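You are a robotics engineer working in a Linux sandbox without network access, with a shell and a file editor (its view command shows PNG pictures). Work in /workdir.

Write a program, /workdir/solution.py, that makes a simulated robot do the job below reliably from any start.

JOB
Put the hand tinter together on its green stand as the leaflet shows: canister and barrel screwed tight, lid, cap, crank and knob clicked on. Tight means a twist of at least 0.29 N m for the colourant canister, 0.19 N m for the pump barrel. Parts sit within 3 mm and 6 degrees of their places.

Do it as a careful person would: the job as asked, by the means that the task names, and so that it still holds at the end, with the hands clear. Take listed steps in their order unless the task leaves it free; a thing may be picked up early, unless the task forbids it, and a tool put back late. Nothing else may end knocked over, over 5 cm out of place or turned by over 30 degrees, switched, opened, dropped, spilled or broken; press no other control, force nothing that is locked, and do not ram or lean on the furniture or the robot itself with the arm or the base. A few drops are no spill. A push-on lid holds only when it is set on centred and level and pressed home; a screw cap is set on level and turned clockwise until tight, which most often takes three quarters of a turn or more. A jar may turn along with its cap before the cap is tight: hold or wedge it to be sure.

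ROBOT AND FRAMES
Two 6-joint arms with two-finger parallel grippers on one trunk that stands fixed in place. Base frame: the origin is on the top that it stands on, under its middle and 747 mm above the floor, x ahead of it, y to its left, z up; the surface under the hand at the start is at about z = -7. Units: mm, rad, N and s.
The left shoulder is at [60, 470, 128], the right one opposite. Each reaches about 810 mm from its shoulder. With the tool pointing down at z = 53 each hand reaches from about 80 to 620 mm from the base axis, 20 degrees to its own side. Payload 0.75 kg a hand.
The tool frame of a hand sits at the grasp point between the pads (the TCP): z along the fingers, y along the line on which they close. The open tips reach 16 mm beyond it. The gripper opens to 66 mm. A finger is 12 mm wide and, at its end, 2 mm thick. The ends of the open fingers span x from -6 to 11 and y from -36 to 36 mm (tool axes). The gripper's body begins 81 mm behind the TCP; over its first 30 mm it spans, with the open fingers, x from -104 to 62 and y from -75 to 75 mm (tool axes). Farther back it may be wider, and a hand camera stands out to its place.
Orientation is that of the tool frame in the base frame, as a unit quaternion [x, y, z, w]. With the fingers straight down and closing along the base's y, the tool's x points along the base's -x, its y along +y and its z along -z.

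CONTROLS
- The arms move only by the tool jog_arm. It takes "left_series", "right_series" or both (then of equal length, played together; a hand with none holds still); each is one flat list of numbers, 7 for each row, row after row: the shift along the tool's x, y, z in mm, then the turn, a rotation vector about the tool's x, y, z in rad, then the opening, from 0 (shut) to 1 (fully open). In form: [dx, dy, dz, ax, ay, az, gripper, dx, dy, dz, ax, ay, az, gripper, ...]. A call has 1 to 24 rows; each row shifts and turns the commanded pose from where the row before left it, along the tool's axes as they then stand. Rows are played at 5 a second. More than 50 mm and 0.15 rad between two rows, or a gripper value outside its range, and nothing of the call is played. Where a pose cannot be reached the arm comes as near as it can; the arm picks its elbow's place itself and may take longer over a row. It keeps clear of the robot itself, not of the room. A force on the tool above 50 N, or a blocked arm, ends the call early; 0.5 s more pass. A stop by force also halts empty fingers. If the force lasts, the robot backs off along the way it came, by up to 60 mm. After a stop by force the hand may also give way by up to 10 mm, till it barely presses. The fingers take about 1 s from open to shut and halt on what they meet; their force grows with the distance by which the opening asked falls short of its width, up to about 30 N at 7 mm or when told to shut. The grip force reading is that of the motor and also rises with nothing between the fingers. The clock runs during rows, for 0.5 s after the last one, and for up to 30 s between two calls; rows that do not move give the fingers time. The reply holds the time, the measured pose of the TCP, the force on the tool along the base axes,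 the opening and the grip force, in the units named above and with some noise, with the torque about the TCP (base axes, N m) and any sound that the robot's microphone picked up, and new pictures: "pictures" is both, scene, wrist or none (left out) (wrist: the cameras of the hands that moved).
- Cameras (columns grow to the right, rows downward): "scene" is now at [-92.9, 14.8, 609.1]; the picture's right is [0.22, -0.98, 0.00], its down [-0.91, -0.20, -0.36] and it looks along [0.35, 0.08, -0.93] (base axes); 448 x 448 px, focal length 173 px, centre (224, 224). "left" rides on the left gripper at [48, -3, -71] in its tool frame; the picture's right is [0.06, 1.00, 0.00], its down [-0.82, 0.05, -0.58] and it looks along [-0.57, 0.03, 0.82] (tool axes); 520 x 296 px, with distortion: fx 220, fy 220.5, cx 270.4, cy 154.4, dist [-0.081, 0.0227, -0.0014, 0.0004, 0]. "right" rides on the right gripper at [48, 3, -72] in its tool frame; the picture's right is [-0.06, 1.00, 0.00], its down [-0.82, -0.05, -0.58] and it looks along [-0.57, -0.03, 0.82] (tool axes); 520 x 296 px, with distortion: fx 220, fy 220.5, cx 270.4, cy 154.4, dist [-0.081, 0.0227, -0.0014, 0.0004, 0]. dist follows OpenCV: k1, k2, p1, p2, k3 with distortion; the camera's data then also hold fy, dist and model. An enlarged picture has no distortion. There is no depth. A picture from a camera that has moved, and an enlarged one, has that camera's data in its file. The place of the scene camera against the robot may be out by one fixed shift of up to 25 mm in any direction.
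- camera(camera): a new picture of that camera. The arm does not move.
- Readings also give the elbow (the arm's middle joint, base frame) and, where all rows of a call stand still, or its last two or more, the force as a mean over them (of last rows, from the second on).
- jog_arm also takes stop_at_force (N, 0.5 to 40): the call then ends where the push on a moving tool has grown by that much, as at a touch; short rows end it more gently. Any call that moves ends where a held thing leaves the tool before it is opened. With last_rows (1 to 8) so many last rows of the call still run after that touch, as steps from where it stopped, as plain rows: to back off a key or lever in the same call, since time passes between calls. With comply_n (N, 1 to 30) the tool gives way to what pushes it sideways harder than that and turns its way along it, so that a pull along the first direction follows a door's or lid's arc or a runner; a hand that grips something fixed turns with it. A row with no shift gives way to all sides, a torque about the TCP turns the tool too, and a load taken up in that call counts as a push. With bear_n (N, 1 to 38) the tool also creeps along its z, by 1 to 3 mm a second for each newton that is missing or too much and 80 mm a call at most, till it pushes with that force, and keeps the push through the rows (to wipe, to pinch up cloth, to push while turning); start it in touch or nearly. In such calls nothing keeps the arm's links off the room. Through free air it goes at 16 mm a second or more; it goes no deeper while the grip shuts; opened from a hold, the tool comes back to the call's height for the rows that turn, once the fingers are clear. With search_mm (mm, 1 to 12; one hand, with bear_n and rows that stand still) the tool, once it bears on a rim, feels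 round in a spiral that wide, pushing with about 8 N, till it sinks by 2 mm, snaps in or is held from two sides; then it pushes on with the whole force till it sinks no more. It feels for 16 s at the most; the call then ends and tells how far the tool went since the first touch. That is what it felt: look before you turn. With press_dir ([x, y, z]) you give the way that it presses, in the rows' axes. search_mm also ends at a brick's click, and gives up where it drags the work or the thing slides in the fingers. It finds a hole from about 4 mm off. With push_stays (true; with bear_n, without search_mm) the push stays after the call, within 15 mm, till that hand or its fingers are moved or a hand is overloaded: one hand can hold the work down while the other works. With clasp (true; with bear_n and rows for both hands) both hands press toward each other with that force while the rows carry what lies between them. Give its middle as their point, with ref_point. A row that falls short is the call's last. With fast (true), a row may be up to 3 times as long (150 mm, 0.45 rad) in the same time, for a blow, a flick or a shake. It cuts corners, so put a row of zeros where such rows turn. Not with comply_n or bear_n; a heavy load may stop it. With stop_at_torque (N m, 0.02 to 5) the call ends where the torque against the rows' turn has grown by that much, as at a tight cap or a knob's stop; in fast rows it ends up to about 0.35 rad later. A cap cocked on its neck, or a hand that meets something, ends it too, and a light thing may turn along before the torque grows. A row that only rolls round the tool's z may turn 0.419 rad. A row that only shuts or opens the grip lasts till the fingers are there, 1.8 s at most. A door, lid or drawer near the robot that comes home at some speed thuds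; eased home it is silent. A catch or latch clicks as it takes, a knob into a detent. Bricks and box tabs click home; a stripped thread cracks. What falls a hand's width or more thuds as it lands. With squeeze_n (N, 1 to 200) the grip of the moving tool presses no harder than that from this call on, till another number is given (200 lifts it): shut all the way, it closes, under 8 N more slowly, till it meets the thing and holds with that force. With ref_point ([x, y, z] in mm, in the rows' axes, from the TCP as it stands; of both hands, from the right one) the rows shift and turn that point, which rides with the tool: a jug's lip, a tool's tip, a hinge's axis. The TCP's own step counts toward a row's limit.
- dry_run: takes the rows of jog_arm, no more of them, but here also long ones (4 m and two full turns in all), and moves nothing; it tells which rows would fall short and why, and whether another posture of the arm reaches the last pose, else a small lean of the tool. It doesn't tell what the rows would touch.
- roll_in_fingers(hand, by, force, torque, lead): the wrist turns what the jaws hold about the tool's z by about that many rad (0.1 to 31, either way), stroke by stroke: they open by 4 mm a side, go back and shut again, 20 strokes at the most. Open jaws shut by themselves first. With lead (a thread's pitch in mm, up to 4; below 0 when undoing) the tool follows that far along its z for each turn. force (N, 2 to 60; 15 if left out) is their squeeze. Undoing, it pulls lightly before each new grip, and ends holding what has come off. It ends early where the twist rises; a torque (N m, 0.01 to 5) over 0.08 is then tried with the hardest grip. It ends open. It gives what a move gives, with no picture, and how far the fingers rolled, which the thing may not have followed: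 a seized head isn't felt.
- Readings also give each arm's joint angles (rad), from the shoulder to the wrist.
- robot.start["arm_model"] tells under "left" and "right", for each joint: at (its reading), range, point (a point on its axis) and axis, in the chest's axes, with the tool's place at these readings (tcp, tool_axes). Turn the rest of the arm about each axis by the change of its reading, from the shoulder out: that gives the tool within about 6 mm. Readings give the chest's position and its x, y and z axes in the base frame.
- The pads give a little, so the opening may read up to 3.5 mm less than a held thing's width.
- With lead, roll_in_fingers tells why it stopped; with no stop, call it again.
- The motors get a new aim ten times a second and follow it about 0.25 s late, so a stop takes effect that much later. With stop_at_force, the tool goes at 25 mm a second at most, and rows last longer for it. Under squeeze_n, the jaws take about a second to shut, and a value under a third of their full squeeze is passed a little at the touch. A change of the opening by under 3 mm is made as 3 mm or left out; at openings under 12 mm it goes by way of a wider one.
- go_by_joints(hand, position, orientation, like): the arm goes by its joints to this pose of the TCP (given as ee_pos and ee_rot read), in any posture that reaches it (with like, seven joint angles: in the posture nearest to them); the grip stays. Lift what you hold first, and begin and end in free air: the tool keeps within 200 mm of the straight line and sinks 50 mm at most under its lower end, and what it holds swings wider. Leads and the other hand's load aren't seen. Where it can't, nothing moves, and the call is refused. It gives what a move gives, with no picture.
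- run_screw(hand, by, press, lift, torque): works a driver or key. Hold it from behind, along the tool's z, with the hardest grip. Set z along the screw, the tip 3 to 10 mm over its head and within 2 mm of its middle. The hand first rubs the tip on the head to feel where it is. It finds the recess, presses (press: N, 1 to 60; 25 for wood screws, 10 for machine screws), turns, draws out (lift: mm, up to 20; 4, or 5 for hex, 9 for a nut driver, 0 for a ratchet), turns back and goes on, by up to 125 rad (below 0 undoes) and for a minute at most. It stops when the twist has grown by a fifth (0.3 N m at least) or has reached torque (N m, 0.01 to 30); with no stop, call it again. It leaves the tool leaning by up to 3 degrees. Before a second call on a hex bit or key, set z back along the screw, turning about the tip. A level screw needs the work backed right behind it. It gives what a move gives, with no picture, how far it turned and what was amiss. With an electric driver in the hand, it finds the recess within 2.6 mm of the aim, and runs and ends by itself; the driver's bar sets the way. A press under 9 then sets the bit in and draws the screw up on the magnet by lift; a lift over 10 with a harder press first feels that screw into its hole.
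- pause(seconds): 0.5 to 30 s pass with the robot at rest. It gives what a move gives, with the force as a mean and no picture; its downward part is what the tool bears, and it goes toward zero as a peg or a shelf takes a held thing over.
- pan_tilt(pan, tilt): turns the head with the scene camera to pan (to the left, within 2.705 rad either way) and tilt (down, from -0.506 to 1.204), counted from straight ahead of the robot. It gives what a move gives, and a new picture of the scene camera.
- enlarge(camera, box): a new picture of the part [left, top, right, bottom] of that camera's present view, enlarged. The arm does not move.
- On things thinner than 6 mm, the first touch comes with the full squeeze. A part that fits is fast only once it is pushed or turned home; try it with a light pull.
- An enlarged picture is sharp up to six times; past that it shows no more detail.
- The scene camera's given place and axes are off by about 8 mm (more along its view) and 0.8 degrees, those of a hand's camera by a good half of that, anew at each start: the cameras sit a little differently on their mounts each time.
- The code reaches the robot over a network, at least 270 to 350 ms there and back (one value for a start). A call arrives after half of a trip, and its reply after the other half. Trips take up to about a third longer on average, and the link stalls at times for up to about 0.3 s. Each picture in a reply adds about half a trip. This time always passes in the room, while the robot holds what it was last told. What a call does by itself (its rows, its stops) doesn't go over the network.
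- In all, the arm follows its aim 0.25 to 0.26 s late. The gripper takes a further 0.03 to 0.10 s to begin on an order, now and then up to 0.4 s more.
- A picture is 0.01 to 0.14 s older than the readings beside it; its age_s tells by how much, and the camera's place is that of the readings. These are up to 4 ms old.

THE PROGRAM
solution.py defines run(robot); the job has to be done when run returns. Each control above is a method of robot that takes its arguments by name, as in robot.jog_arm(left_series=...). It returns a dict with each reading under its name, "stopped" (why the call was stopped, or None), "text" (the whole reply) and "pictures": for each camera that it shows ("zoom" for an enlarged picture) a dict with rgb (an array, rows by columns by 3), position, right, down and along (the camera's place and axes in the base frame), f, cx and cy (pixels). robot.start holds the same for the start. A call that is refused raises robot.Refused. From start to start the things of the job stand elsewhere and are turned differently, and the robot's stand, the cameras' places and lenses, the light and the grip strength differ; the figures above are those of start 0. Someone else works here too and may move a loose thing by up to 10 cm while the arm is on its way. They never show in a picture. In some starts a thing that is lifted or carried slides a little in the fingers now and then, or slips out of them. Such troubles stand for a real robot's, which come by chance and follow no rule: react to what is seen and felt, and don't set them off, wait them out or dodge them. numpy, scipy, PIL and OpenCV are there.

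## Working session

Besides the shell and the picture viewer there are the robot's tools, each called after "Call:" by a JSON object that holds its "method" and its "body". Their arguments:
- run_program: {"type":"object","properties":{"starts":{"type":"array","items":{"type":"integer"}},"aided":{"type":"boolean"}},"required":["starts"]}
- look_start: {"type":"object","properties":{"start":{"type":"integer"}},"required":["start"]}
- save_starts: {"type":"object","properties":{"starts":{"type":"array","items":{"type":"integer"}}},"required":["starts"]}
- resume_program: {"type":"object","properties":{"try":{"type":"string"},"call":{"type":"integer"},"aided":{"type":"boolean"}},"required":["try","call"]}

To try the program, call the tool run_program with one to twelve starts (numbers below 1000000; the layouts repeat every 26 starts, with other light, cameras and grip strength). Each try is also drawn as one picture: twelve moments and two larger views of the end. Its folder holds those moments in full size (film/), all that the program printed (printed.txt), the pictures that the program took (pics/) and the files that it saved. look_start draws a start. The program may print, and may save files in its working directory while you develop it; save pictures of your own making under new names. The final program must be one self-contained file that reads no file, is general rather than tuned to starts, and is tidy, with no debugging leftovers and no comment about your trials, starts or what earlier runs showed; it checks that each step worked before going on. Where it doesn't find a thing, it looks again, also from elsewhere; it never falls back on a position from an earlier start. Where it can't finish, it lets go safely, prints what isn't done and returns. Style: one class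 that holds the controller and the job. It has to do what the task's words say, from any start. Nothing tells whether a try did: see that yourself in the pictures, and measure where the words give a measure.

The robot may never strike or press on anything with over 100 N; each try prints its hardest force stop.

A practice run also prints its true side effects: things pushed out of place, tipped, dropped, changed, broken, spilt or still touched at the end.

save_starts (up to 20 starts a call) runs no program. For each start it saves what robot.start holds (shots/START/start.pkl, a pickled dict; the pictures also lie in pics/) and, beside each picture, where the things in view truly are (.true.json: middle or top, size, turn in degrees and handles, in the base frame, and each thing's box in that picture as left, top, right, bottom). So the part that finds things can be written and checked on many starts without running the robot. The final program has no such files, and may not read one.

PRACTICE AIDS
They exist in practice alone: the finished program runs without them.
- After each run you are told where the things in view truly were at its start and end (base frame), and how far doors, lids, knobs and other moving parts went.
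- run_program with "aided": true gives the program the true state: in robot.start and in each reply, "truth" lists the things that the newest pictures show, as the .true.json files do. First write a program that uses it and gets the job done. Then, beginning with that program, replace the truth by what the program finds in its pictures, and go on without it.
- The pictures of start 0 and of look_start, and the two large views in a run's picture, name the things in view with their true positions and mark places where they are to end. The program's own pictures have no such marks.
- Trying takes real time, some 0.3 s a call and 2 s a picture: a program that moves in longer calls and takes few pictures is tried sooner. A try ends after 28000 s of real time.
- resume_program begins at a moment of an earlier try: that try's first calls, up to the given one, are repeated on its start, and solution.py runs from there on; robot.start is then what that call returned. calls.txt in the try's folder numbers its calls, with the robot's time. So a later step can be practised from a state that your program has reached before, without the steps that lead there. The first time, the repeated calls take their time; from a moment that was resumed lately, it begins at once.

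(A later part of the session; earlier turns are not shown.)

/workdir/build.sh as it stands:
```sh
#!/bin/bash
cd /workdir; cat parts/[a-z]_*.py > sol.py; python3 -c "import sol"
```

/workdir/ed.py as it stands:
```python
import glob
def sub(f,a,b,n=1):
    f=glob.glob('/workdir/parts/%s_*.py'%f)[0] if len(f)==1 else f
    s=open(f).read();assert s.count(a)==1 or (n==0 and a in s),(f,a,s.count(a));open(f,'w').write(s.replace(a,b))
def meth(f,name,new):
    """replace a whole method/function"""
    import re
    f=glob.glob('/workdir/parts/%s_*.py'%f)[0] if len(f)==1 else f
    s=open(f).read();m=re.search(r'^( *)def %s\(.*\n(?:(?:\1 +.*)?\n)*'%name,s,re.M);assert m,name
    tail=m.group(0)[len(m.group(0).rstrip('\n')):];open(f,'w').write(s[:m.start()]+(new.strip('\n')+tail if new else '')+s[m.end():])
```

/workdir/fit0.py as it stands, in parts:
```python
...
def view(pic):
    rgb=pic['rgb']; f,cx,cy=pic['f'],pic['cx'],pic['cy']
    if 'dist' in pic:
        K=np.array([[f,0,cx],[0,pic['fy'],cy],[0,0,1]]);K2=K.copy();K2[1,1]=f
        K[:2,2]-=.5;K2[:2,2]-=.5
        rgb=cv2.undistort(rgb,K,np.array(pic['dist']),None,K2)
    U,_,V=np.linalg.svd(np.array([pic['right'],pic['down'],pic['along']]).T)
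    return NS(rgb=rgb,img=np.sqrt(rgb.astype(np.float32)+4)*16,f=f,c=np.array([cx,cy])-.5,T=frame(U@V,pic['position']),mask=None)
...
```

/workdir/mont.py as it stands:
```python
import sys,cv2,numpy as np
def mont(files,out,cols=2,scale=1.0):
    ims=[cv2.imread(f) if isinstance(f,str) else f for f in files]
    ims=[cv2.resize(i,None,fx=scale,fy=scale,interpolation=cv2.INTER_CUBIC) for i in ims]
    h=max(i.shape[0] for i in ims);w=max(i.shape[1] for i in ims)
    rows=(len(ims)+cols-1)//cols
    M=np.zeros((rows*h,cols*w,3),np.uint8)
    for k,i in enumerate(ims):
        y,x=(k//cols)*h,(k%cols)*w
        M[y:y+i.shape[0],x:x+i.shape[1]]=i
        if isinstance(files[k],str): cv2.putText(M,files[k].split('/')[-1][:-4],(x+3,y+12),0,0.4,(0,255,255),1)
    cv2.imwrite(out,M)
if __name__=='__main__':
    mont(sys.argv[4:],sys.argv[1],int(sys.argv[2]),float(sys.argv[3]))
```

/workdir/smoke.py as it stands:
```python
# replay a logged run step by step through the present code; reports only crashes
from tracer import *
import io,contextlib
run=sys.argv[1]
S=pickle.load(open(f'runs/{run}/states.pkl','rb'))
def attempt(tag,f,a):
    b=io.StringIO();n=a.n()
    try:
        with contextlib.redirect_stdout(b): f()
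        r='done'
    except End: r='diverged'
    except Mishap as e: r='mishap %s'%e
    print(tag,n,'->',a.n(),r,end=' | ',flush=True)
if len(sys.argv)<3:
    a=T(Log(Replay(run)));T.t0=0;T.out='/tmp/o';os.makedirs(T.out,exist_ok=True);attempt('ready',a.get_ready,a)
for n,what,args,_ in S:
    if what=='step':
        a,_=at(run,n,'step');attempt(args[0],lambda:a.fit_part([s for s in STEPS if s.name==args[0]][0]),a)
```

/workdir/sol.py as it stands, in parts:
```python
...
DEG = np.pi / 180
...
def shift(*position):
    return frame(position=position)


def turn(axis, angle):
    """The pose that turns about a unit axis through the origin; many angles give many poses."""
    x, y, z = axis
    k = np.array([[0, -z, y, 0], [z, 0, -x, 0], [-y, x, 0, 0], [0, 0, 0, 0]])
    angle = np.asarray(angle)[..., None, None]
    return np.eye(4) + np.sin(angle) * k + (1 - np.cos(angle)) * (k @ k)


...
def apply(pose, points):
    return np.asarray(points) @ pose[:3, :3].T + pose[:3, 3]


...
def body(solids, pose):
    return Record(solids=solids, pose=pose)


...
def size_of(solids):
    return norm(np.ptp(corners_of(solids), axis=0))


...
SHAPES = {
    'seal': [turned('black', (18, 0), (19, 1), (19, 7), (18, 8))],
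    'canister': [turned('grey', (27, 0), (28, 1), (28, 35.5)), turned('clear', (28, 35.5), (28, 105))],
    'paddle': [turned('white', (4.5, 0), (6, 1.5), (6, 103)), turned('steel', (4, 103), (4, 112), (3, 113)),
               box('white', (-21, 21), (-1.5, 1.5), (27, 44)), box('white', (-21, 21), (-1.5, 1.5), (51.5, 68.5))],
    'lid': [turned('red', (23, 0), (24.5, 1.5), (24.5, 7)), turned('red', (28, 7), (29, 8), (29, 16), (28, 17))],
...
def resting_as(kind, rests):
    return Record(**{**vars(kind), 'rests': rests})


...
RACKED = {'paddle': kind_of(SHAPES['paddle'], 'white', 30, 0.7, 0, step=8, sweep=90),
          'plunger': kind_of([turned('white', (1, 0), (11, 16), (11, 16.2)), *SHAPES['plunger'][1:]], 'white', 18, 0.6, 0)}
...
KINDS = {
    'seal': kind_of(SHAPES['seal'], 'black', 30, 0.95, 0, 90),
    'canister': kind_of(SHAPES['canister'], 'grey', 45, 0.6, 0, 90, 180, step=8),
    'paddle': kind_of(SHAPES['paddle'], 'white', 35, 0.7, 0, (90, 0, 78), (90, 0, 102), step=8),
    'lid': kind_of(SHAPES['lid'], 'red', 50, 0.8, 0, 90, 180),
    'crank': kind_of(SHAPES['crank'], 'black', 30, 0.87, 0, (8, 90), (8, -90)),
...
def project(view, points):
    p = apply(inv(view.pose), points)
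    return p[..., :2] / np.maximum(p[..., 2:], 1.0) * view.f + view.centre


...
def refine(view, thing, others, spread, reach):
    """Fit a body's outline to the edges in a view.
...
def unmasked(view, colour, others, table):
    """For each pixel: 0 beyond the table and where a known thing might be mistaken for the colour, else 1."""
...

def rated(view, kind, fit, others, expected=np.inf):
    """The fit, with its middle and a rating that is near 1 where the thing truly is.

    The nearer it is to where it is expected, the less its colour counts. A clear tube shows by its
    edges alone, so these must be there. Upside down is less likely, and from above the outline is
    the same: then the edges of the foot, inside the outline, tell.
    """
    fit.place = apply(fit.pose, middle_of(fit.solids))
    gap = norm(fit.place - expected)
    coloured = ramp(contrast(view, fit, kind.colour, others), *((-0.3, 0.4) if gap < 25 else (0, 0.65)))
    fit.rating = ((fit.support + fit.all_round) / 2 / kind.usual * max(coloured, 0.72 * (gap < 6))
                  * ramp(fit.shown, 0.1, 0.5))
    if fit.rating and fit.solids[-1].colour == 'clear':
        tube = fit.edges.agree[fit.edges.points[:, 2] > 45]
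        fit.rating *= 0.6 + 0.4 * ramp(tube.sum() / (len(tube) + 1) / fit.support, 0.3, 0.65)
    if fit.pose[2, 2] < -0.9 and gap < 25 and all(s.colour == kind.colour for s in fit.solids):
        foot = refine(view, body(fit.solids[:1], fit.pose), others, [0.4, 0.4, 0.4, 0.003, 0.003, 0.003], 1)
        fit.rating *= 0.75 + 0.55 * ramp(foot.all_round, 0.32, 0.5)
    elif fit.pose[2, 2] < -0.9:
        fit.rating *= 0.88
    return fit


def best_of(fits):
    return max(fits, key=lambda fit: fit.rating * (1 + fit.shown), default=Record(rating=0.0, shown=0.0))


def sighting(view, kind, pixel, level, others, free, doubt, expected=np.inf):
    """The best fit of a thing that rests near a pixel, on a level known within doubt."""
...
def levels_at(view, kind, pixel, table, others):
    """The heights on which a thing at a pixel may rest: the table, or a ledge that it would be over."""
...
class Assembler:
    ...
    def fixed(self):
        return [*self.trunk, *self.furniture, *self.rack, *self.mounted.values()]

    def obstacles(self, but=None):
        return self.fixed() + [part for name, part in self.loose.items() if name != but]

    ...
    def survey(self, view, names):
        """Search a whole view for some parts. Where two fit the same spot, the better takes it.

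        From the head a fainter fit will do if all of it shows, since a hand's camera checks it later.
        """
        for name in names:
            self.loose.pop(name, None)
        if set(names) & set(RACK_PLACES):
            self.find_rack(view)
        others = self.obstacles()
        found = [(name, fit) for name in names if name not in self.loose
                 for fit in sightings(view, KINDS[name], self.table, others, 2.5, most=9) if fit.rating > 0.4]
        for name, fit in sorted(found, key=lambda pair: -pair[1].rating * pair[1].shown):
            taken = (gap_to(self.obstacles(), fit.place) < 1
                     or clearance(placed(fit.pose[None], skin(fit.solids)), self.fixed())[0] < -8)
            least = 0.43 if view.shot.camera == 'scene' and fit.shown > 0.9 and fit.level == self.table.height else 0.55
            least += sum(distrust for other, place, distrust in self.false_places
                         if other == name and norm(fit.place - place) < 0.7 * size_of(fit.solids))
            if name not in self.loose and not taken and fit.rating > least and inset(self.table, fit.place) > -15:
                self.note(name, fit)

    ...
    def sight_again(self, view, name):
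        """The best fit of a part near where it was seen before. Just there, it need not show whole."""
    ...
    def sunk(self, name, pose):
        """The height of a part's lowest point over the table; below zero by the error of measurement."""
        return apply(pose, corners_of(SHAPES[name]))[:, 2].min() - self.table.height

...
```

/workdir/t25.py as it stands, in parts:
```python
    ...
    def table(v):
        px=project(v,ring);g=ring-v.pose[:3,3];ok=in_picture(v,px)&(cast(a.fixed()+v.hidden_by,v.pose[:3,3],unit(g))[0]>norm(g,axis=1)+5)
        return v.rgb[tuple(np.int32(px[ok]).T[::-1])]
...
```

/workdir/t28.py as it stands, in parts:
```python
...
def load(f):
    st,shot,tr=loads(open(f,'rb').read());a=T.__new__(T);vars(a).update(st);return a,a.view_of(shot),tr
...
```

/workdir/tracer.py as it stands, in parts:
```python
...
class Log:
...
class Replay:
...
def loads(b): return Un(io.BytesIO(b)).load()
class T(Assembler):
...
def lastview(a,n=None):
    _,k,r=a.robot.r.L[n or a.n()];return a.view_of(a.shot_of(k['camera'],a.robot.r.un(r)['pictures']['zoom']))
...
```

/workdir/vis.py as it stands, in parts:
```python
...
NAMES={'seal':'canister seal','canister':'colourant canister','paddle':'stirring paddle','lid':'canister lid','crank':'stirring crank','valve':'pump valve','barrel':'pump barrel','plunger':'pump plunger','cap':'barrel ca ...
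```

```bash
cd /workdir && cat > /tmp/e.py <<'E'
from ed import *
meth('g','sight_again','''    def sight_again(self, view, name):
        """The best fit of a part near where it was seen before. Just there, it need not show whole."""
        old, others, racked = self.loose[name], self.obstacles(name), self.racked(name)
        kind, doubt = (RACKED[name], 0.3) if racked else (KINDS[name], 1.5)
        pose, lean = old.pose, 0.1
        if old.level is not None:
            pose, lean = shift(0, 0, old.level - self.table.height - self.sunk(name, pose)) @ pose, 0.01
        starts = [shift(*4.5 * way) @ pose for way in (0 * X, X, Y, -X, -Y)]
        if old.level is None and not kind.is_round:
            starts.extend(pose @ turn(Z, np.arange(15, 360, 15) * DEG))
        fits = [refine(view, body(kind.solids, start), others, [4, 4, doubt, lean, lean, 0.1], 4) for start in starts]
        for fit in fits:
            rated(view, kind, fit, others, old.place).level = old.level
        if old.level is not None:
            pixel = project(view, apply(pose, kind.key))
            free = unmasked(view, kind.colour, self.fixed(), self.table)
            levels = {old.level}
            if not racked and best_of(fits).rating < 0.85:
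                levels.update(levels_at(view, kind, pixel, self.table.height, others))
            fits += [sighting(view, k, pixel, level, others, free, doubt, old.place) for level in levels
                     for k in (kind, resting_as(kind, [shift(*-pose[:2, 3], -old.level) @ pose]))]
        fits = [fit for fit in fits if fit.rating and (not racked or norm(fit.place - old.place) < 15)]
        for fit in fits:
            fit.solids, fit.shown = SHAPES[name], 1.0 if norm(fit.place - old.place) < 10 else fit.shown
        return best_of(fits)
''')
E
./py /tmp/e.py && ./build.sh && cat > t37.py <<'E'
# every look of some runs again, against the truth
from tracer import *
from multiprocessing import Pool
T.say=T.pic=T.keep=lambda *a:None
def one(run):
    try: S=pickle.load(open(f'runs/{run}/states.pkl','rb'))
    except Exception: return []
    R=Replay(run);out=[]
    for n,what,args,st in S:
        if what!='look_over' or (run=='059_start105' and n>140): continue
        L=Log(R);L.log=R.L[:n+1];a=T.__new__(T);vars(a).update(loads(st),robot=L,reading=[r for _,_,r in L.log if 'left_ee_pos' in r][-1]);name=args[1]
        t=[t for t in R.L[n+1][2].get('truth',[]) if t['name']==NAMES[name]]
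        if not t: continue
        f=a.sight_again(lastview(a,n+1),name);c=np.array(t[0]['centre']);old=a.loose[name]
        e=f.place-c if f.rating else np.zeros(3);lv=lambda x:getattr(x,'level',None) is not None and round(x.level-a.table.height)
        out.append(f.rating)
        if f.rating<.68 or norm(e[:2])>14 or abs(e[2])>5 or lv(f)!=lv(old): print(run,n,name,'r%.2f'%f.rating,e,'old',old.place-c,'lev',lv(old),lv(f),flush=True)
    return out
if __name__=='__main__':
    runs=[os.path.basename(r) for p in sys.argv[1:] for r in sorted(glob.glob('runs/'+p))]
    O=sum(Pool(2).map(one,runs,1),[]);print(len(O),np.percentile(O,[1,5,25,50]).round(2).tolist())
E
time ./py t37.py '059*'
```

```text
059_start117 113 canister r0.30 [39.7 14.6  1.5] old [94.6 72.   1.2] lev 0 0
059_start117 129 canister r0.67 [5.6 0.2 0.6] old [ 43.3 -59.    1.4] lev 0 0
059_start117 133 canister r0.45 [ 42.3 -61.5   0.8] old [ 40.4 -58.7   0.7] lev 0 0
059_start117 138 canister r0.54 [ 43.2 -61.9   1.3] old [ 42.3 -61.5   0.8] lev 0 0
059_start122 283 lid r0.55 [ 6.5  0.5 -1.1] old [10.3  2.2 -0.8] lev 0 0
059_start122 364 crank r0.50 [-107.7   75.9   -3.6] old [-101.7   77.4   -3.4] lev 0 0
059_start123 432 valve r0.44 [ 95.1 -94.8 -76. ] old [ 89.9 -96.5 -75.9] lev 0 0
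059_start126 448 barrel r1.11 [ 2.4  1.7 -0.9] old [-2.6  8.6 19.2] lev 20 0
059_start126 453 barrel r1.07 [ 4.2 -1.  -0.7] old [ 6.  -2.8 19.4] lev 20 0
287 [0.49, 0.8, 0.97, 1.06]
real	1m3.401s
user	1m54.650s
sys	0m0.595s
```

```bash
cd /workdir/runs/059_start122 && grep -v '^      #' trace.txt | awk '$1>=284 && $1<=392' | cut -c1-140 | grep -v -E 'base|settle|plan ' ; python3 ../../mont.py /tmp/m.jpg 2 1 v0284_look.jpg v0365_look.jpg v0398_look.jpg v0402_look.jpg
```

```text
 284 t581 survey left {'lid': None}
 284 t581   look lid LOST
 284 t581 search lid
 292 t591 survey scene {'lid': 1.06, 'crank': None, 'valve': 1.07, 'barrel': 1.06, 'plunger': 0.92, 'cap': 1.01, 'collar': 0.98, 'knob': 1.0
 297 t616   look lid r1.14 moved [ 4.2  4.9 -0.9] tilt 0 sunk -0.2
 301 t620   look lid r1.08 moved [-0.4 -0.2  0.4] tilt 0 sunk 0.2
 310 t635   take left score 5.6 slant 0 site 15 w 56.8 [361.2  74.   21. ]
 313 t640   load r1.06 sh0.96 [0.5 0.3 0. ] [-0.5 -0.7  0.1]
 329 t664   lower 11 [-39.2  -0.9 179.2] ok F [-1.0, 0.9, 10.1]
 333 t668   inspect True r1.18 s0.94 sh1.00 [ 0.8 -0.8  2. ] [ 0.2 -0.1  0.6] T [ 2. -5.] yaw-24 tilt0 foot180
 345 t688 STEP crank 1069s
 345 t688 search crank
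 352 t692 survey scene {'crank': 0.47, 'valve': 1.07, 'barrel': 1.09, 'plunger': 0.93, 'cap': 1.01, 'collar': 0.98, 'knob': 1.07}
 365 t840 survey left {'crank': None}
 365 t840   look crank LOST
 365 t840 search crank
 375 t858 survey scene {'crank': None, 'valve': 1.07, 'barrel': 1.1, 'plunger': 0.94, 'cap': 1.01, 'collar': 0.98, 'knob': 1.07}
 390 t858 survey scene {'crank': None, 'valve': 1.09, 'barrel': 1.08, 'plunger': 0.87, 'cap': 1.02, 'collar': 0.98, 'knob': 1.09}
```

View /tmp/m.jpg

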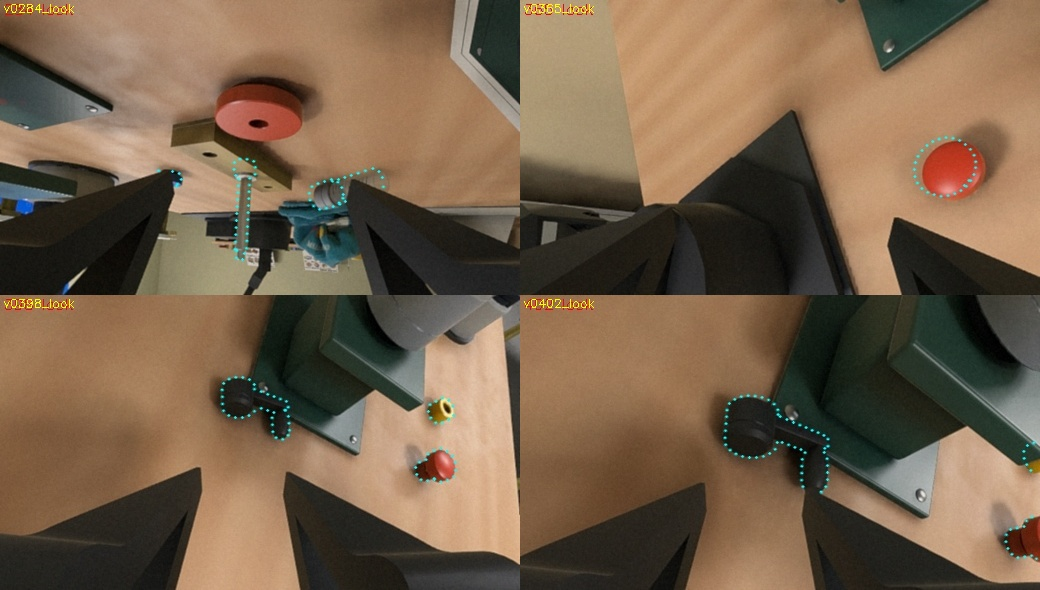

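```bash
cd /workdir && cat > /tmp/e.py <<'E'
from ed import *
sub('g','''            least = 0.43 if view.shot.camera == 'scene' and fit.shown > 0.9 and fit.level == self.table.height else 0.55
            least += sum(distrust for other, place, distrust in self.false_places
                         if other == name and norm(fit.place - place) < 0.7 * size_of(fit.solids))
''','''            faint = view.shot.camera == 'scene' and has_tube(fit) and fit.shown > 0.9 and fit.level == self.table.height
            least = 0.55 - 0.12 * faint + sum(distrust for other, place, distrust in self.false_places
                                              if other == name and norm(fit.place - place) < 0.7 * size_of(fit.solids))
''')
sub('g','''From the head a fainter fit will do if all of it shows, since a hand's camera checks it later.''','''From the head a clear tube is faint, so a poorer fit will do; a hand's camera checks it later.''')
sub('d','''    if fit.rating and fit.solids[-1].colour == 'clear':''','''    if fit.rating and has_tube(fit):''')
sub('d','''def rated(view''','''def has_tube(thing):
    return thing.solids[-1].colour == 'clear'


def rated(view''')
E
./py /tmp/e.py && ./build.sh && grep -n ATTEMPTS parts/* && ./py smoke.py 059_start121 x
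```

```text
parts/f_control.py:52:ATTEMPTS = 8
parts/h_job.py:557:        for attempt in range(ATTEMPTS):
seal 58 -> 128 done | canister 128 -> 204 done | paddle 204 -> 259 done | lid 259 -> 312 done | crank 312 -> 398 done | valve 398 -> 434 done | barrel 434 -> 571 done | plunger 571 -> 655 diverged | cap 656 -> 707 diverged | collar 721 -> 766 done | knob 766 -> 821 done | 
```

Call:
{"method": "run_program", "body": {"starts": [105,127,128,129,130,131,132,133,134,135,136,137], "aided": true}}

```text
start 105: the program ran to its end; ended at 1659 s after 923 calls; force stops 0; side effects: none; picture: runs/060_start105/film.png
truly, at the start (base frame, mm): canister seal middle [215.0, -11.0, -1.0], turned -115.0 degrees; stirring paddle middle [278.0, -31.0, 55.0], turned -92.0 degrees; pump plunger middle [276.0, -96.0, 52.0], turned -92.0 degrees; dose collar middle [87.0, -14.0, 2.0], turned -140.0 degrees; colourant canister middle [29.0, 148.0, 23.0], turned 32.0 degrees; canister lid middle [317.0, 224.0, 3.0], turned -56.0 degrees; stirring crank middle [285.0, 418.0, 4.0], turned -166.0 degrees; pump barrel middle [201.0, -214.0, 12.0], turned -28.0 degrees; barrel cap middle [4.0, -204.0, 3.0], turned -88.0 degrees; plunger knob middle [240.0, 260.0, 8.0], turned 140.0 degrees; leaflet middle [566.0, 15.0, 128.0], turned -92.0 degrees; teal t-shirt middle [282.0, -428.0, 27.0], its own corners (two of the hem, then the upper outer ends) [[203.0, -429.0, -4.0], [275.0, -423.0, -4.0], [328.0, -528.0, -4.0], [230.0, -349.0, -4.0]], the middle of its top edge [365.0, -453.0, 0.0], 20% lying open
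truly, at the end (base frame, mm): stirring paddle middle [185.0, 167.0, 146.0], turned -93.0 degrees; pump plunger middle [182.0, 82.0, 146.0], turned -21.0 degrees; dose collar middle [183.0, 82.0, 178.0], turned 159.0 degrees; colourant canister middle [185.0, 167.0, 125.0], turned 20.0 degrees; canister lid middle [185.0, 167.0, 181.0], turned -59.0 degrees; stirring crank middle [184.0, 151.0, 205.0], turned -93.0 degrees; pump barrel middle [182.0, 82.0, 113.0], turned -17.0 degrees; barrel cap middle [182.0, 82.0, 163.0], turned -108.0 degrees; plunger knob middle [182.0, 81.0, 202.0], turned 170.0 degrees; teal t-shirt middle [282.0, -428.0, 27.0], its own corners (two of the hem, then the upper outer ends) [[203.0, -429.0, -4.0], [275.0, -423.0, -4.0], [328.0, -528.0, -4.0], [230.0, -349.0, -4.0]], the middle of its top edge [365.0, -453.0, 0.0], 20% lying open; leaflet middle [510.0, -645.0, 128.0], turned -92.0 degrees
todo 0

start 127: the program ran to its end; ended at 1361 s after 772 calls; force stops 0; side effects: none; picture: runs/060_start127/film.png
truly, at the start (base frame, mm): canister seal middle [308.0, 414.0, -4.0], turned 113.0 degrees; stirring paddle middle [349.0, -3.0, 53.0], turned -89.0 degrees; pump plunger middle [350.0, -68.0, 49.0], turned -89.0 degrees; dose collar middle [301.0, -187.0, -1.0], turned 60.0 degrees; colourant canister middle [412.0, 259.0, 20.0], turned -64.0 degrees; canister lid middle [208.0, 345.0, 1.0], turned -95.0 degrees; stirring crank middle [126.0, 183.0, 1.0], turned -5.0 degrees; pump barrel middle [307.0, -75.0, 9.0], turned 90.0 degrees; barrel cap middle [123.0, 95.0, 1.0], turned 170.0 degrees; plunger knob middle [225.0, -9.0, 5.0], turned -110.0 degrees; teal t-shirt middle [373.0,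 -398.0, 24.0], its own corners (two of the hem, then the upper outer ends) [[294.0, -404.0, -6.0], [366.0, -394.0, -7.0], [423.0, -496.0, -7.0], [317.0, -322.0, -7.0]], the middle of its top edge [457.0, -420.0, -3.0], 20% lying open; leaflet middle [612.0, -604.0, 125.0], turned -89.0 degrees
truly, at the end (base frame, mm): canister seal middle [246.0, 190.0, 66.0], turned 114.0 degrees; stirring paddle middle [246.0, 190.0, 144.0], turned -88.0 degrees; pump plunger middle [247.0, 105.0, 143.0], turned 1.0 degrees; dose collar middle [247.0, 105.0, 175.0], turned 121.0 degrees; colourant canister middle [246.0, 190.0, 123.0], turned 100.0 degrees; canister lid middle [246.0, 190.0, 178.0], turned -65.0 degrees; stirring crank middle [246.0, 175.0, 203.0], turned -90.0 degrees; pump barrel middle [247.0, 105.0, 110.0], turned 47.0 degrees; barrel cap middle [247.0, 105.0, 160.0], turned -176.0 degrees; plunger knob middle [248.0, 105.0, 199.0], turned -124.0 degrees; teal t-shirt middle [373.0, -398.0, 24.0], its own corners (two of the hem, then the upper outer ends) [[294.0, -404.0, -6.0], [366.0, -394.0, -7.0], [423.0, -496.0, -7.0], [317.0, -322.0, -7.0]], the middle of its top edge [457.0, -420.0, -3.0], 20% lying open; leaflet middle [612.0, -604.0, 125.0], turned -89.0 degrees
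todo 0

start 128: the program ran to its end; ended at 1622 s after 929 calls; force stops 0; side effects: none; picture: runs/060_start128/film.png
truly, at the start (base frame, mm): canister seal middle [122.0, 345.0, 1.0], turned -26.0 degrees; stirring paddle middle [278.0, 27.0, 57.0], turned -80.0 degrees; pump valve middle [225.0, 43.0, 9.0], turned -57.0 degrees; pump plunger middle [290.0, -37.0, 54.0], turned -80.0 degrees; dose collar middle [119.0, -177.0, 4.0], turned 143.0 degrees; colourant canister middle [-20.0, 191.0, 25.0], turned 6.0 degrees; canister lid middle [243.0, 441.0, 5.0], turned -55.0 degrees; stirring crank middle [305.0, 238.0, 5.0], turned 24.0 degrees; pump barrel middle [344.0, -161.0, 13.0], turned -133.0 degrees; barrel cap middle [61.0, 62.0, 5.0], turned -93.0 degrees; plunger knob middle [284.0, 138.0, 10.0], turned -103.0 degrees; teal t-shirt middle [364.0, -360.0, 28.0], its own corners (two of the hem, then the upper outer ends) [[287.0, -378.0, -2.0], [357.0, -357.0, -2.0], [430.0, -448.0, -2.0], [297.0, -294.0, -2.0]], the middle of its top edge [451.0, -368.0, 1.0], 20% lying open; leaflet middle [633.0, -526.0, 129.0], turned -80.0 degrees; leaflet middle [475.0, 313.0, 129.0], turned -70.0 degrees
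truly, at the end (base frame, mm): stirring paddle middle [147.0, 201.0, 148.0], turned -80.0 degrees; pump valve middle [161.0, 118.0, 80.0], turned -76.0 degrees; pump plunger middle [161.0, 118.0, 148.0], turned -95.0 degrees; dose collar middle [161.0, 117.0, 180.0], turned 78.0 degrees; colourant canister middle [146.0, 201.0, 127.0], turned 62.0 degrees; canister lid middle [146.0, 201.0, 182.0], turned -59.0 degrees; stirring crank middle [149.0, 186.0, 207.0], turned -81.0 degrees; pump barrel middle [161.0, 118.0, 114.0], turned -49.0 degrees; barrel cap middle [161.0, 118.0, 164.0], turned 158.0 degrees; plunger knob middle [161.0, 117.0, 204.0], turned -154.0 degrees; teal t-shirt middle [364.0, -360.0, 28.0], its own corners (two of the hem, then the upper outer ends) [[287.0, -378.0, -2.0], [357.0, -357.0, -2.0], [430.0, -448.0, -2.0], [297.0, -294.0, -2.0]], the middle of its top edge [451.0, -368.0, 1.0], 20% lying open; leaflet middle [475.0, 313.0, 129.0], turned -70.0 degrees
todo 0

start 129: the program ran to its end; ended at 1324 s after 821 calls; force stops 0; side effects: none; picture: runs/060_start129/film.png
truly, at the start (base frame, mm): canister seal middle [428.0, 474.0, -6.0], turned 115.0 degrees; stirring paddle middle [324.0, 79.0, 51.0], turned -82.0 degrees; pump valve middle [16.0, 175.0, 2.0], turned -37.0 degrees; pump plunger middle [333.0, 14.0, 47.0], turned -82.0 degrees; dose collar middle [33.0, 88.0, -3.0], turned -68.0 degrees; colourant canister middle [242.0, 407.0, 18.0], turned 69.0 degrees; canister lid middle [92.0, 156.0, -1.0], turned -95.0 degrees; stirring crank middle [351.0, 167.0, -1.0], turned -134.0 degrees; pump barrel middle [174.0, -42.0, 8.0], turned 128.0 degrees; barrel cap middle [184.0,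 72.0, -1.0], turned 47.0 degrees; plunger knob middle [422.0, 44.0, 3.0], turned 3.0 degrees; teal t-shirt middle [399.0, -310.0, 22.0], its own corners (two of the hem, then the upper outer ends) [[322.0, -326.0, -8.0], [392.0, -307.0, -8.0], [462.0, -400.0, -9.0], [334.0, -242.0, -9.0]], the middle of its top edge [485.0, -320.0, -5.0], 20% lying open; leaflet middle [663.0, -483.0, 123.0], turned -82.0 degrees; leaflet middle [594.0, 143.0, 123.0], turned -85.0 degrees
truly, at the end (base frame, mm): canister seal middle [197.0, 257.0, 64.0], turned 109.0 degrees; stirring paddle middle [197.0, 257.0, 142.0], turned -82.0 degrees; pump plunger middle [209.0, 173.0, 142.0], turned -83.0 degrees; dose collar middle [209.0, 173.0, 174.0], turned -115.0 degrees; colourant canister middle [196.0, 257.0, 121.0], turned 17.0 degrees; canister lid middle [196.0, 257.0, 176.0], turned -41.0 degrees; stirring crank middle [198.0, 241.0, 201.0], turned -85.0 degrees; pump barrel middle [209.0, 173.0, 108.0], turned -171.0 degrees; barrel cap middle [209.0, 173.0, 158.0], turned 70.0 degrees; plunger knob middle [209.0, 173.0, 198.0], turned -64.0 degrees; teal t-shirt middle [399.0, -310.0, 22.0], its own corners (two of the hem, then the upper outer ends) [[322.0, -326.0, -8.0], [392.0, -307.0, -8.0], [462.0, -400.0, -9.0], [334.0, -242.0, -9.0]], the middle of its top edge [485.0, -320.0, -5.0], 20% lying open
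todo 0

start 130: the program ran to its end; ended at 1586 s after 851 calls; force stops 0; side effects: none; picture: runs/060_start130/film.png
truly, at the start (base frame, mm): canister seal middle [108.0, 219.0, -3.0], turned 175.0 degrees; stirring paddle middle [330.0, 59.0, 53.0], turned -94.0 degrees; pump valve middle [259.0, 96.0, 5.0], turned 145.0 degrees; pump plunger middle [326.0, -6.0, 50.0], turned -94.0 degrees; dose collar middle [431.0, 124.0, 0.0], turned -102.0 degrees; colourant canister middle [74.0, 133.0, 21.0], turned 30.0 degrees; canister lid middle [403.0, 389.0, 1.0], turned -79.0 degrees; stirring crank middle [167.0, 375.0, 1.0], turned -125.0 degrees; pump barrel middle [218.0, -85.0, 10.0], turned -91.0 degrees; barrel cap middle [145.0, 1.0, 1.0], turned 88.0 degrees; plunger knob middle [315.0, 148.0, 6.0], turned 84.0 degrees; leaflet middle [544.0, -561.0, 125.0], turned -94.0 degrees; teal t-shirt middle [323.0, -337.0, 24.0], its own corners (two of the hem, then the upper outer ends) [[244.0, -337.0, -6.0], [316.0, -333.0, -6.0], [366.0, -439.0, -6.0], [273.0, -257.0, -6.0]], the middle of its top edge [405.0, -365.0, -3.0], 20% lying open; leaflet middle [600.0, 272.0, 125.0], turned -95.0 degrees
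truly, at the end (base frame, mm): stirring paddle middle [243.0, 259.0, 144.0], turned -91.0 degrees; pump valve middle [237.0, 175.0, 76.0], turned 127.0 degrees; pump plunger middle [237.0, 175.0, 144.0], turned -96.0 degrees; dose collar middle [238.0, 175.0, 176.0], turned -150.0 degrees; colourant canister middle [243.0, 260.0, 123.0], turned 37.0 degrees; canister lid middle [243.0, 260.0, 178.0], turned -110.0 degrees; stirring crank middle [242.0, 244.0, 203.0], turned -91.0 degrees; pump barrel middle [237.0, 175.0, 110.0], turned -51.0 degrees; barrel cap middle [237.0, 175.0, 160.0], turned 132.0 degrees; plunger knob middle [237.0, 175.0, 200.0], turned 96.0 degrees; teal t-shirt middle [323.0, -337.0, 24.0], its own corners (two of the hem, then the upper outer ends) [[244.0, -337.0, -6.0], [316.0, -333.0, -6.0], [366.0, -439.0, -6.0], [273.0, -257.0, -6.0]], the middle of its top edge [405.0, -365.0, -3.0], 20% lying open; leaflet middle [544.0, -561.0, 125.0], turned -94.0 degrees
todo 0

start 131: the program ran to its end; ended at 1607 s after 899 calls; force stops 0; side effects: none; picture: runs/060_start131/film.png
truly, at the start (base frame, mm): canister seal middle [215.0, -12.0, -1.0], turned -115.0 degrees; stirring paddle middle [278.0, -32.0, 55.0], turned -92.0 degrees; pump valve middle [213.0, -148.0, 7.0], turned -30.0 degrees; pump plunger middle [276.0, -97.0, 52.0], turned -92.0 degrees; dose collar middle [87.0, -14.0, 2.0], turned -140.0 degrees; colourant canister middle [29.0, 147.0, 23.0], turned 32.0 degrees; canister lid middle [317.0, 224.0, 3.0], turned -56.0 degrees; stirring crank middle [284.0, 417.0, 4.0], turned -166.0 degrees; pump barrel middle [201.0, -214.0, 12.0], turned -28.0 degrees; barrel cap middle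 [4.0, -204.0, 3.0], turned -88.0 degrees; plunger knob middle [240.0, 260.0, 8.0], turned 140.0 degrees; leaflet middle [566.0, 14.0, 128.0], turned -92.0 degrees; teal t-shirt middle [282.0, -428.0, 27.0], its own corners (two of the hem, then the upper outer ends) [[203.0, -430.0, -4.0], [275.0, -423.0, -4.0], [327.0, -528.0, -4.0], [230.0, -349.0, -4.0]], the middle of its top edge [365.0, -453.0, 0.0], 20% lying open
truly, at the end (base frame, mm): stirring paddle middle [185.0, 166.0, 146.0], turned -95.0 degrees; pump plunger middle [182.0, 82.0, 146.0], turned -17.0 degrees; dose collar middle [182.0, 82.0, 178.0], turned 142.0 degrees; colourant canister middle [185.0, 167.0, 125.0], turned 20.0 degrees; canister lid middle [185.0, 167.0, 181.0], turned -58.0 degrees; stirring crank middle [184.0, 151.0, 205.0], turned -93.0 degrees; pump barrel middle [182.0, 82.0, 113.0], turned -92.0 degrees; barrel cap middle [182.0, 82.0, 163.0], turned -105.0 degrees; plunger knob middle [182.0, 82.0, 202.0], turned 169.0 degrees; teal t-shirt middle [282.0, -428.0, 27.0], its own corners (two of the hem, then the upper outer ends) [[203.0, -430.0, -4.0], [275.0, -423.0, -4.0], [327.0, -528.0, -4.0], [230.0, -349.0, -4.0]], the middle of its top edge [365.0, -453.0, 0.0], 20% lying open; leaflet middle [510.0, -646.0, 128.0], turned -92.0 degrees
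todo 0

start 132: the program ran to its end; ended at 1727 s after 1057 calls; force stops 0; side effects: none; picture: runs/060_start132/film.png
truly, at the start (base frame, mm): canister seal middle [50.0, 167.0, -1.0], turned -43.0 degrees; stirring paddle middle [311.0, -15.0, 56.0], turned -85.0 degrees; pump valve middle [311.0, 130.0, 7.0], turned -164.0 degrees; pump plunger middle [316.0, -80.0, 52.0], turned -85.0 degrees; dose collar middle [209.0, -8.0, 2.0], turned 0.0 degrees; colourant canister middle [389.0, 286.0, 23.0], turned 170.0 degrees; canister lid middle [93.0, 336.0, 4.0], turned 68.0 degrees; stirring crank middle [206.0, 360.0, 4.0], turned -82.0 degrees; pump barrel middle [411.0, -138.0, 12.0], turned 117.0 degrees; barrel cap middle [264.0, 286.0, 4.0], turned 163.0 degrees; plunger knob middle [133.0, 15.0, 8.0], turned 133.0 degrees; teal t-shirt middle [362.0, -408.0, 27.0], its own corners (two of the hem, then the upper outer ends) [[283.0, -419.0, -3.0], [354.0, -404.0, -3.0], [419.0, -502.0, -4.0], [301.0, -336.0, -4.0]], the middle of its top edge [447.0, -423.0, 0.0], 20% lying open; leaflet middle [614.0, -597.0, 128.0], turned -85.0 degrees; leaflet middle [596.0, 115.0, 128.0], turned -87.0 degrees
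truly, at the end (base frame, mm): stirring paddle middle [195.0, 170.0, 147.0], turned -83.0 degrees; pump valve middle [202.0, 86.0, 78.0], turned 171.0 degrees; pump plunger middle [202.0, 86.0, 146.0], turned 3.0 degrees; dose collar middle [202.0, 86.0, 178.0], turned -25.0 degrees; colourant canister middle [195.0, 171.0, 126.0], turned -179.0 degrees; canister lid middle [195.0, 171.0, 181.0], turned 148.0 degrees; stirring crank middle [196.0, 155.0, 206.0], turned -86.0 degrees; pump barrel middle [202.0, 86.0, 113.0], turned -81.0 degrees; barrel cap middle [202.0, 86.0, 163.0], turned -178.0 degrees; plunger knob middle [202.0, 86.0, 202.0], turned 138.0 degrees; teal t-shirt middle [362.0, -408.0, 27.0], its own corners (two of the hem, then the upper outer ends) [[283.0, -419.0, -3.0], [354.0, -404.0, -3.0], [419.0, -502.0, -4.0], [301.0, -336.0, -4.0]], the middle of its top edge [447.0, -423.0, 0.0], 20% lying open
todo 0

start 133: the program ran to its end; ended at 1698 s after 982 calls; force stops 0; side effects: none; picture: runs/060_start133/film.png
truly, at the start (base frame, mm): canister seal middle [360.0, 109.0, 0.0], turned -55.0 degrees; stirring paddle middle [327.0, -46.0, 56.0], turned -93.0 degrees; pump plunger middle [324.0, -111.0, 53.0], turned -93.0 degrees; dose collar middle [68.0, 46.0, 3.0], turned 13.0 degrees; colourant canister middle [203.0, 269.0, 24.0], turned -118.0 degrees; canister lid middle [376.0, 211.0, 4.0], turned -134.0 degrees; stirring crank middle [93.0, 152.0, 5.0], turned 17.0 degrees; pump barrel middle [43.0, -145.0, 13.0], turned -52.0 degrees; barrel cap middle [407.0, -24.0, 4.0], turned 159.0 degrees; plunger knob middle [411.0, -151.0, 9.0], turned -59.0 degrees; leaflet middle [593.0, 105.0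, 128.0], turned -81.0 degrees
truly, at the end (base frame, mm): canister seal middle [235.0, 154.0, 70.0], turned -112.0 degrees; stirring paddle middle [236.0, 153.0, 147.0], turned -93.0 degrees; pump plunger middle [232.0, 68.0, 147.0], turned -46.0 degrees; dose collar middle [232.0, 68.0, 179.0], turned 41.0 degrees; colourant canister middle [235.0, 154.0, 126.0], turned 144.0 degrees; canister lid middle [235.0, 154.0, 181.0], turned -138.0 degrees; stirring crank middle [235.0, 138.0, 206.0], turned -93.0 degrees; pump barrel middle [232.0, 69.0, 113.0], turned -127.0 degrees; barrel cap middle [232.0, 69.0, 164.0], turned 172.0 degrees; plunger knob middle [232.0, 68.0, 203.0], turned 44.0 degrees; teal t-shirt middle [327.0, -442.0, 28.0], its own corners (two of the hem, then the upper outer ends) [[248.0, -443.0, -3.0], [320.0, -437.0, -3.0], [372.0, -542.0, -3.0], [276.0, -363.0, -3.0]], the middle of its top edge [410.0, -468.0, 1.0], 20% lying open; leaflet middle [553.0, -661.0, 128.0], turned -93.0 degrees
todo 0

start 134: the program ran to its end; ended at 1537 s after 906 calls; force stops 0; side effects: none; picture: runs/060_start134/film.png
truly, at the start (base frame, mm): canister seal middle [16.0, 180.0, -1.0], turned 164.0 degrees; stirring paddle middle [300.0, 12.0, 56.0], turned -76.0 degrees; pump valve middle [279.0, 130.0, 7.0], turned 98.0 degrees; pump plunger middle [315.0, -51.0, 52.0], turned -76.0 degrees; dose collar middle [81.0, 157.0, 2.0], turned -14.0 degrees; colourant canister middle [233.0, 297.0, 23.0], turned 21.0 degrees; canister lid middle [309.0, 210.0, 4.0], turned 29.0 degrees; stirring crank middle [226.0, 392.0, 4.0], turned -62.0 degrees; pump barrel middle [104.0, -248.0, 12.0], turned 127.0 degrees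; barrel cap middle [400.0, 43.0, 4.0], turned 92.0 degrees; plunger knob middle [409.0, -59.0, 8.0], turned 167.0 degrees; leaflet middle [552.0, 176.0, 128.0], turned -75.0 degrees; teal t-shirt middle [412.0, -368.0, 27.0], its own corners (two of the hem, then the upper outer ends) [[336.0, -391.0, -3.0], [404.0, -366.0, -3.0], [483.0, -452.0, -4.0], [340.0, -306.0, -4.0]], the middle of its top edge [498.0, -370.0, 0.0], 20% lying open
truly, at the end (base frame, mm): stirring paddle middle [156.0, 177.0, 147.0], turned -76.0 degrees; pump plunger middle [176.0, 95.0, 146.0], turned -153.0 degrees; dose collar middle [176.0, 95.0, 178.0], turned -165.0 degrees; colourant canister middle [156.0, 178.0, 126.0], turned 8.0 degrees; canister lid middle [156.0, 178.0, 181.0], turned 28.0 degrees; stirring crank middle [160.0, 162.0, 206.0], turned -77.0 degrees; pump barrel middle [176.0, 95.0, 113.0], turned -4.0 degrees; barrel cap middle [176.0, 95.0, 163.0], turned 61.0 degrees; plunger knob middle [176.0, 94.0, 202.0], turned -167.0 degrees; teal t-shirt middle [412.0, -368.0, 27.0], its own corners (two of the hem, then the upper outer ends) [[336.0, -391.0, -3.0], [404.0, -366.0, -3.0], [483.0, -452.0, -4.0], [340.0, -306.0, -4.0]], the middle of its top edge [498.0, -370.0, 0.0], 20% lying open
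todo 0

start 135: the program ran to its end; ended at 1438 s after 877 calls; force stops 0; side effects: none; picture: runs/060_start135/film.png
truly, at the start (base frame, mm): canister seal middle [146.0, 361.0, 1.0], turned -84.0 degrees; stirring paddle middle [312.0, 16.0, 57.0], turned -76.0 degrees; pump valve middle [52.0, 72.0, 9.0], turned -5.0 degrees; pump plunger middle [328.0, -47.0, 54.0], turned -76.0 degrees; dose collar middle [424.0, -175.0, 4.0], turned 46.0 degrees; colourant canister middle [275.0, 460.0, 25.0], turned 55.0 degrees; canister lid middle [315.0, 144.0, 5.0], turned -112.0 degrees; stirring crank middle [290.0, 334.0, 6.0], turned -105.0 degrees; pump barrel middle [441.0, 24.0, 14.0], turned -118.0 degrees; barrel cap middle [19.0, 163.0, 5.0], turned -19.0 degrees; plunger knob middle [223.0, -12.0, 10.0], turned 92.0 degrees; leaflet middle [523.0, 342.0, 129.0], turned -80.0 degrees; teal t-shirt middle [427.0, -363.0, 29.0], its own corners (two of the hem, then the upper outer ends) [[351.0, -387.0, -2.0], [419.0, -361.0, -2.0], [499.0, -446.0, -2.0], [355.0, -302.0, -2.0]], the middle of its top edge [514.0, -364.0, 2.0], 20% lying open
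truly, at the end (base frame, mm): stirring paddle middle [167.0, 180.0, 148.0], turned -75.0 degrees; pump plunger middle [188.0, 98.0, 148.0], turned -2.0 degrees; dose collar middle [188.0, 98.0, 180.0], turned 15.0 degrees; colourant canister middle [167.0, 181.0, 127.0], turned 27.0 degrees; canister lid middle [167.0, 181.0, 182.0], turned -158.0 degrees; stirring crank middle [171.0, 166.0, 207.0], turned -74.0 degrees; pump barrel middle [188.0, 98.0, 114.0], turned 0.0 degrees; barrel cap middle [188.0, 98.0, 164.0], turned -1.0 degrees; plunger knob middle [188.0, 98.0, 204.0], turned 79.0 degrees; teal t-shirt middle [427.0, -363.0, 29.0], its own corners (two of the hem, then the upper outer ends) [[351.0, -387.0, -2.0], [419.0, -361.0, -2.0], [499.0, -446.0, -2.0], [355.0, -302.0, -2.0]], the middle of its top edge [514.0, -364.0, 2.0], 20% lying open; leaflet middle [523.0, 342.0, 129.0], turned -80.0 degrees
todo 0

start 136: the program ran to its end; ended at 1391 s after 820 calls; force stops 0; side effects: none; picture: runs/060_start136/film.png
truly, at the start (base frame, mm): canister seal middle [378.0, 391.0, -6.0], turned -45.0 degrees; stirring paddle middle [334.0, 81.0, 51.0], turned -105.0 degrees; pump valve middle [146.0, -55.0, 2.0], turned 140.0 degrees; pump plunger middle [317.0, 18.0, 47.0], turned -105.0 degrees; dose collar middle [163.0, 30.0, -3.0], turned 167.0 degrees; colourant canister middle [414.0, 237.0, 18.0], turned -68.0 degrees; canister lid middle [363.0, 517.0, -1.0], turned -118.0 degrees; stirring crank middle [222.0, 451.0, -1.0], turned -8.0 degrees; pump barrel middle [96.0, 130.0, 7.0], turned -86.0 degrees; barrel cap middle [223.0, 333.0, -1.0], turned 132.0 degrees; plunger knob middle [382.0, 158.0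, 3.0], turned -139.0 degrees; leaflet middle [427.0, -568.0, 123.0], turned -105.0 degrees; teal t-shirt middle [252.0, -307.0, 22.0], its own corners (two of the hem, then the upper outer ends) [[174.0, -291.0, -8.0], [246.0, -301.0, -9.0], [275.0, -414.0, -9.0], [218.0, -218.0, -9.0]], the middle of its top edge [327.0, -349.0, -5.0], 20% lying open
truly, at the end (base frame, mm): canister seal middle [286.0, 295.0, 64.0], turned -45.0 degrees; stirring paddle middle [286.0, 295.0, 142.0], turned -102.0 degrees; pump plunger middle [265.0, 212.0, 141.0], turned -132.0 degrees; dose collar middle [265.0, 212.0, 173.0], turned -42.0 degrees; colourant canister middle [286.0, 295.0, 121.0], turned -43.0 degrees; canister lid middle [286.0, 295.0, 176.0], turned -118.0 degrees; stirring crank middle [282.0, 280.0, 201.0], turned -105.0 degrees; pump barrel middle [265.0, 213.0, 108.0], turned -152.0 degrees; barrel cap middle [265.0, 213.0, 158.0], turned 150.0 degrees; plunger knob middle [265.0, 212.0, 197.0], turned -122.0 degrees; leaflet middle [427.0, -568.0, 123.0], turned -105.0 degrees; teal t-shirt middle [252.0, -307.0, 22.0], its own corners (two of the hem, then the upper outer ends) [[174.0, -291.0, -8.0], [246.0, -301.0, -9.0], [275.0, -414.0, -9.0], [218.0, -218.0, -9.0]], the middle of its top edge [327.0, -349.0, -5.0], 20% lying open
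todo 0

start 137: the program ran to its end; ended at 1237 s after 712 calls; force stops 0; side effects: none; picture: runs/060_start137/film.png
truly, at the start (base frame, mm): canister seal middle [280.0, 365.0, -3.0], turned 78.0 degrees; stirring paddle middle [362.0, 74.0, 53.0], turned -84.0 degrees; pump plunger middle [368.0, 9.0, 50.0], turned -84.0 degrees; dose collar middle [106.0, -116.0, 0.0], turned 92.0 degrees; colourant canister middle [266.0, 508.0, 21.0], turned 175.0 degrees; canister lid middle [42.0, 306.0, 1.0], turned 112.0 degrees; stirring crank middle [362.0, 276.0, 1.0], turned 140.0 degrees; pump barrel middle [226.0, 18.0, 10.0], turned -142.0 degrees; barrel cap middle [165.0, -81.0, 1.0], turned -136.0 degrees; plunger knob middle [427.0, 105.0, 6.0], turned 60.0 degrees; teal t-shirt middle [418.0, -318.0, 24.0], its own corners (two of the hem, then the upper outer ends) [[340.0, -330.0, -6.0], [411.0, -315.0, -6.0], [477.0, -411.0, -6.0], [356.0, -247.0, -6.0]], the middle of its top edge [504.0, -332.0, -2.0], 20% lying open; leaflet middle [673.0, -503.0, 125.0], turned -84.0 degrees; leaflet middle [622.0, 286.0, 125.0], turned -87.0 degrees
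truly, at the end (base frame, mm): canister seal middle [243.0, 259.0, 67.0], turned 70.0 degrees; stirring paddle middle [243.0, 258.0, 144.0], turned -85.0 degrees; pump plunger middle [252.0, 174.0, 144.0], turned -101.0 degrees; dose collar middle [252.0, 173.0, 176.0], turned 66.0 degrees; colourant canister middle [243.0, 258.0, 123.0], turned 107.0 degrees; canister lid middle [243.0, 258.0, 179.0], turned 163.0 degrees; stirring crank middle [244.0, 242.0, 203.0], turned -86.0 degrees; pump barrel middle [252.0, 174.0, 110.0], turned -176.0 degrees; barrel cap middle [252.0, 174.0, 160.0], turned -86.0 degrees; plunger knob middle [252.0, 173.0, 200.0], turned 28.0 degrees; teal t-shirt middle [418.0, -318.0, 24.0], its own corners (two of the hem, then the upper outer ends) [[340.0, -330.0, -6.0], [411.0, -315.0, -6.0], [477.0, -411.0, -6.0], [356.0, -247.0, -6.0]], the middle of its top edge [504.0, -332.0, -2.0], 20% lying open
todo 0
```

```bash
cd /workdir; for r in runs/060*; do echo "${r#runs/060_}: $(grep -E '^[a-zA-Z]' $r/trace.txt | tr '\n' ';') snaps $(grep -c 'heard: snap' $r/trace.txt) other: $(grep -o 'heard: [a-z ,]*' $r/trace.txt | grep -v 'snap' | sort | uniq -c | tr '\n' ' ')"; grep -h 'screw sum' $r/trace.txt | cut -c12-100; done; grep -h END runs/060*/trace.txt | head -3; cp sol.py good_060.py
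```

```text
start105:  snaps 4 other: 
 screw sum 19.3 n5 5.8/0.11 5.8/0.07 1.5/-0.98 0.4/1.16
  screw sum 19.3 n26 0.8/0.06 0.8/0.28 0.0/-0.25 0.4/0.83
start127:  snaps 4 other: 
 screw sum 19.3 n5 5.8/0.07 5.8/0.09 1.6/-0.62 0.4/0.38
  screw sum 19.3 n21 1.0/0.09 1.0/0.23 0.2/-0.29 0.4/0.39
start128:  snaps 4 other: 
 screw sum 19.6 n5 5.8/0.05 5.8/0.08 1.9/-0.79 0.3/1.24
  screw sum 19.3 n41 0.5/0.09 0.5/0.23 0.0/-0.23 0.4/0.92
start129: canister: the fingers met something; snaps 4 other: 
 screw sum 0.0 n0 
 screw sum 19.6 n5 5.8/0.11 5.8/0.07 1.9/-0.94 0.4/0.99
  screw sum 19.1 n25 0.8/0.11 0.8/0.09 0.7/-0.28 0.4/0.96
start130:  snaps 4 other: 
 screw sum 19.3 n5 5.8/0.08 5.8/0.06 1.6/-0.88 0.4/0.34
  screw sum 19.2 n19 1.1/0.08 1.1/0.12 0.4/-0.28 0.4/0.69
start131: seal: the grip missed; snaps 4 other: 
 screw sum 19.3 n5 5.8/0.12 5.8/0.12 1.5/-1.02 0.4/0.53
  screw sum 19.2 n25 0.8/0.10 0.8/0.08 0.7/-0.11 0.4/0.92
start132: crank: the grip missed; snaps 4 other: 
 screw sum 19.3 n5 5.8/0.14 5.8/0.07 1.5/-0.29 0.4/0.53
  screw sum 19.8 n30 0.7/0.06 0.7/0.25 0.2/-0.30 0.4/0.41
start133: seal: it slipped out of the fingers; snaps 4 other: 
 screw sum 19.3 n5 5.8/0.06 5.8/0.08 1.6/-0.33 0.4/0.53
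  screw sum 19.5 n21 1.0/0.10 1.0/0.05 0.5/-0.29 0.4/0.52
start134:  snaps 4 other: 
 screw sum 19.5 n5 5.8/0.08 5.8/0.07 1.8/-0.27 0.4/0.79
  screw sum 19.0 n40 0.5/0.08 0.5/0.21 0.1/-0.22 0.4/0.45
start135: plunger: the fingers met something; snaps 4 other: 
 screw sum 19.2 n5 5.8/0.12 5.8/0.10 1.5/-0.12 0.4/0.57
  screw sum 19.2 n40 0.5/0.10 0.5/0.17 0.4/-0.21 0.4/0.58
start136:  snaps 4 other: 
 screw sum 19.3 n5 5.8/0.04 5.8/0.05 1.6/-0.60 0.4/0.13
  screw sum 19.4 n15 1.4/0.09 1.4/0.11 1.0/-0.26 0.4/0.31
start137:  snaps 4 other: 
 screw sum 19.3 n5 5.8/0.06 5.8/0.13 1.6/-0.37 0.4/0.68
 screw sum 19.3 n23 0.9/0.09 0.9/0.17 0.3/-0.19 0.4/0.53
 923 t1659 END [] 2499s cpu 148 mem 264
 772 t1361 END [] 2109s cpu 157 mem 253
 929 t1622 END [] 2465s cpu 194 mem 291
```

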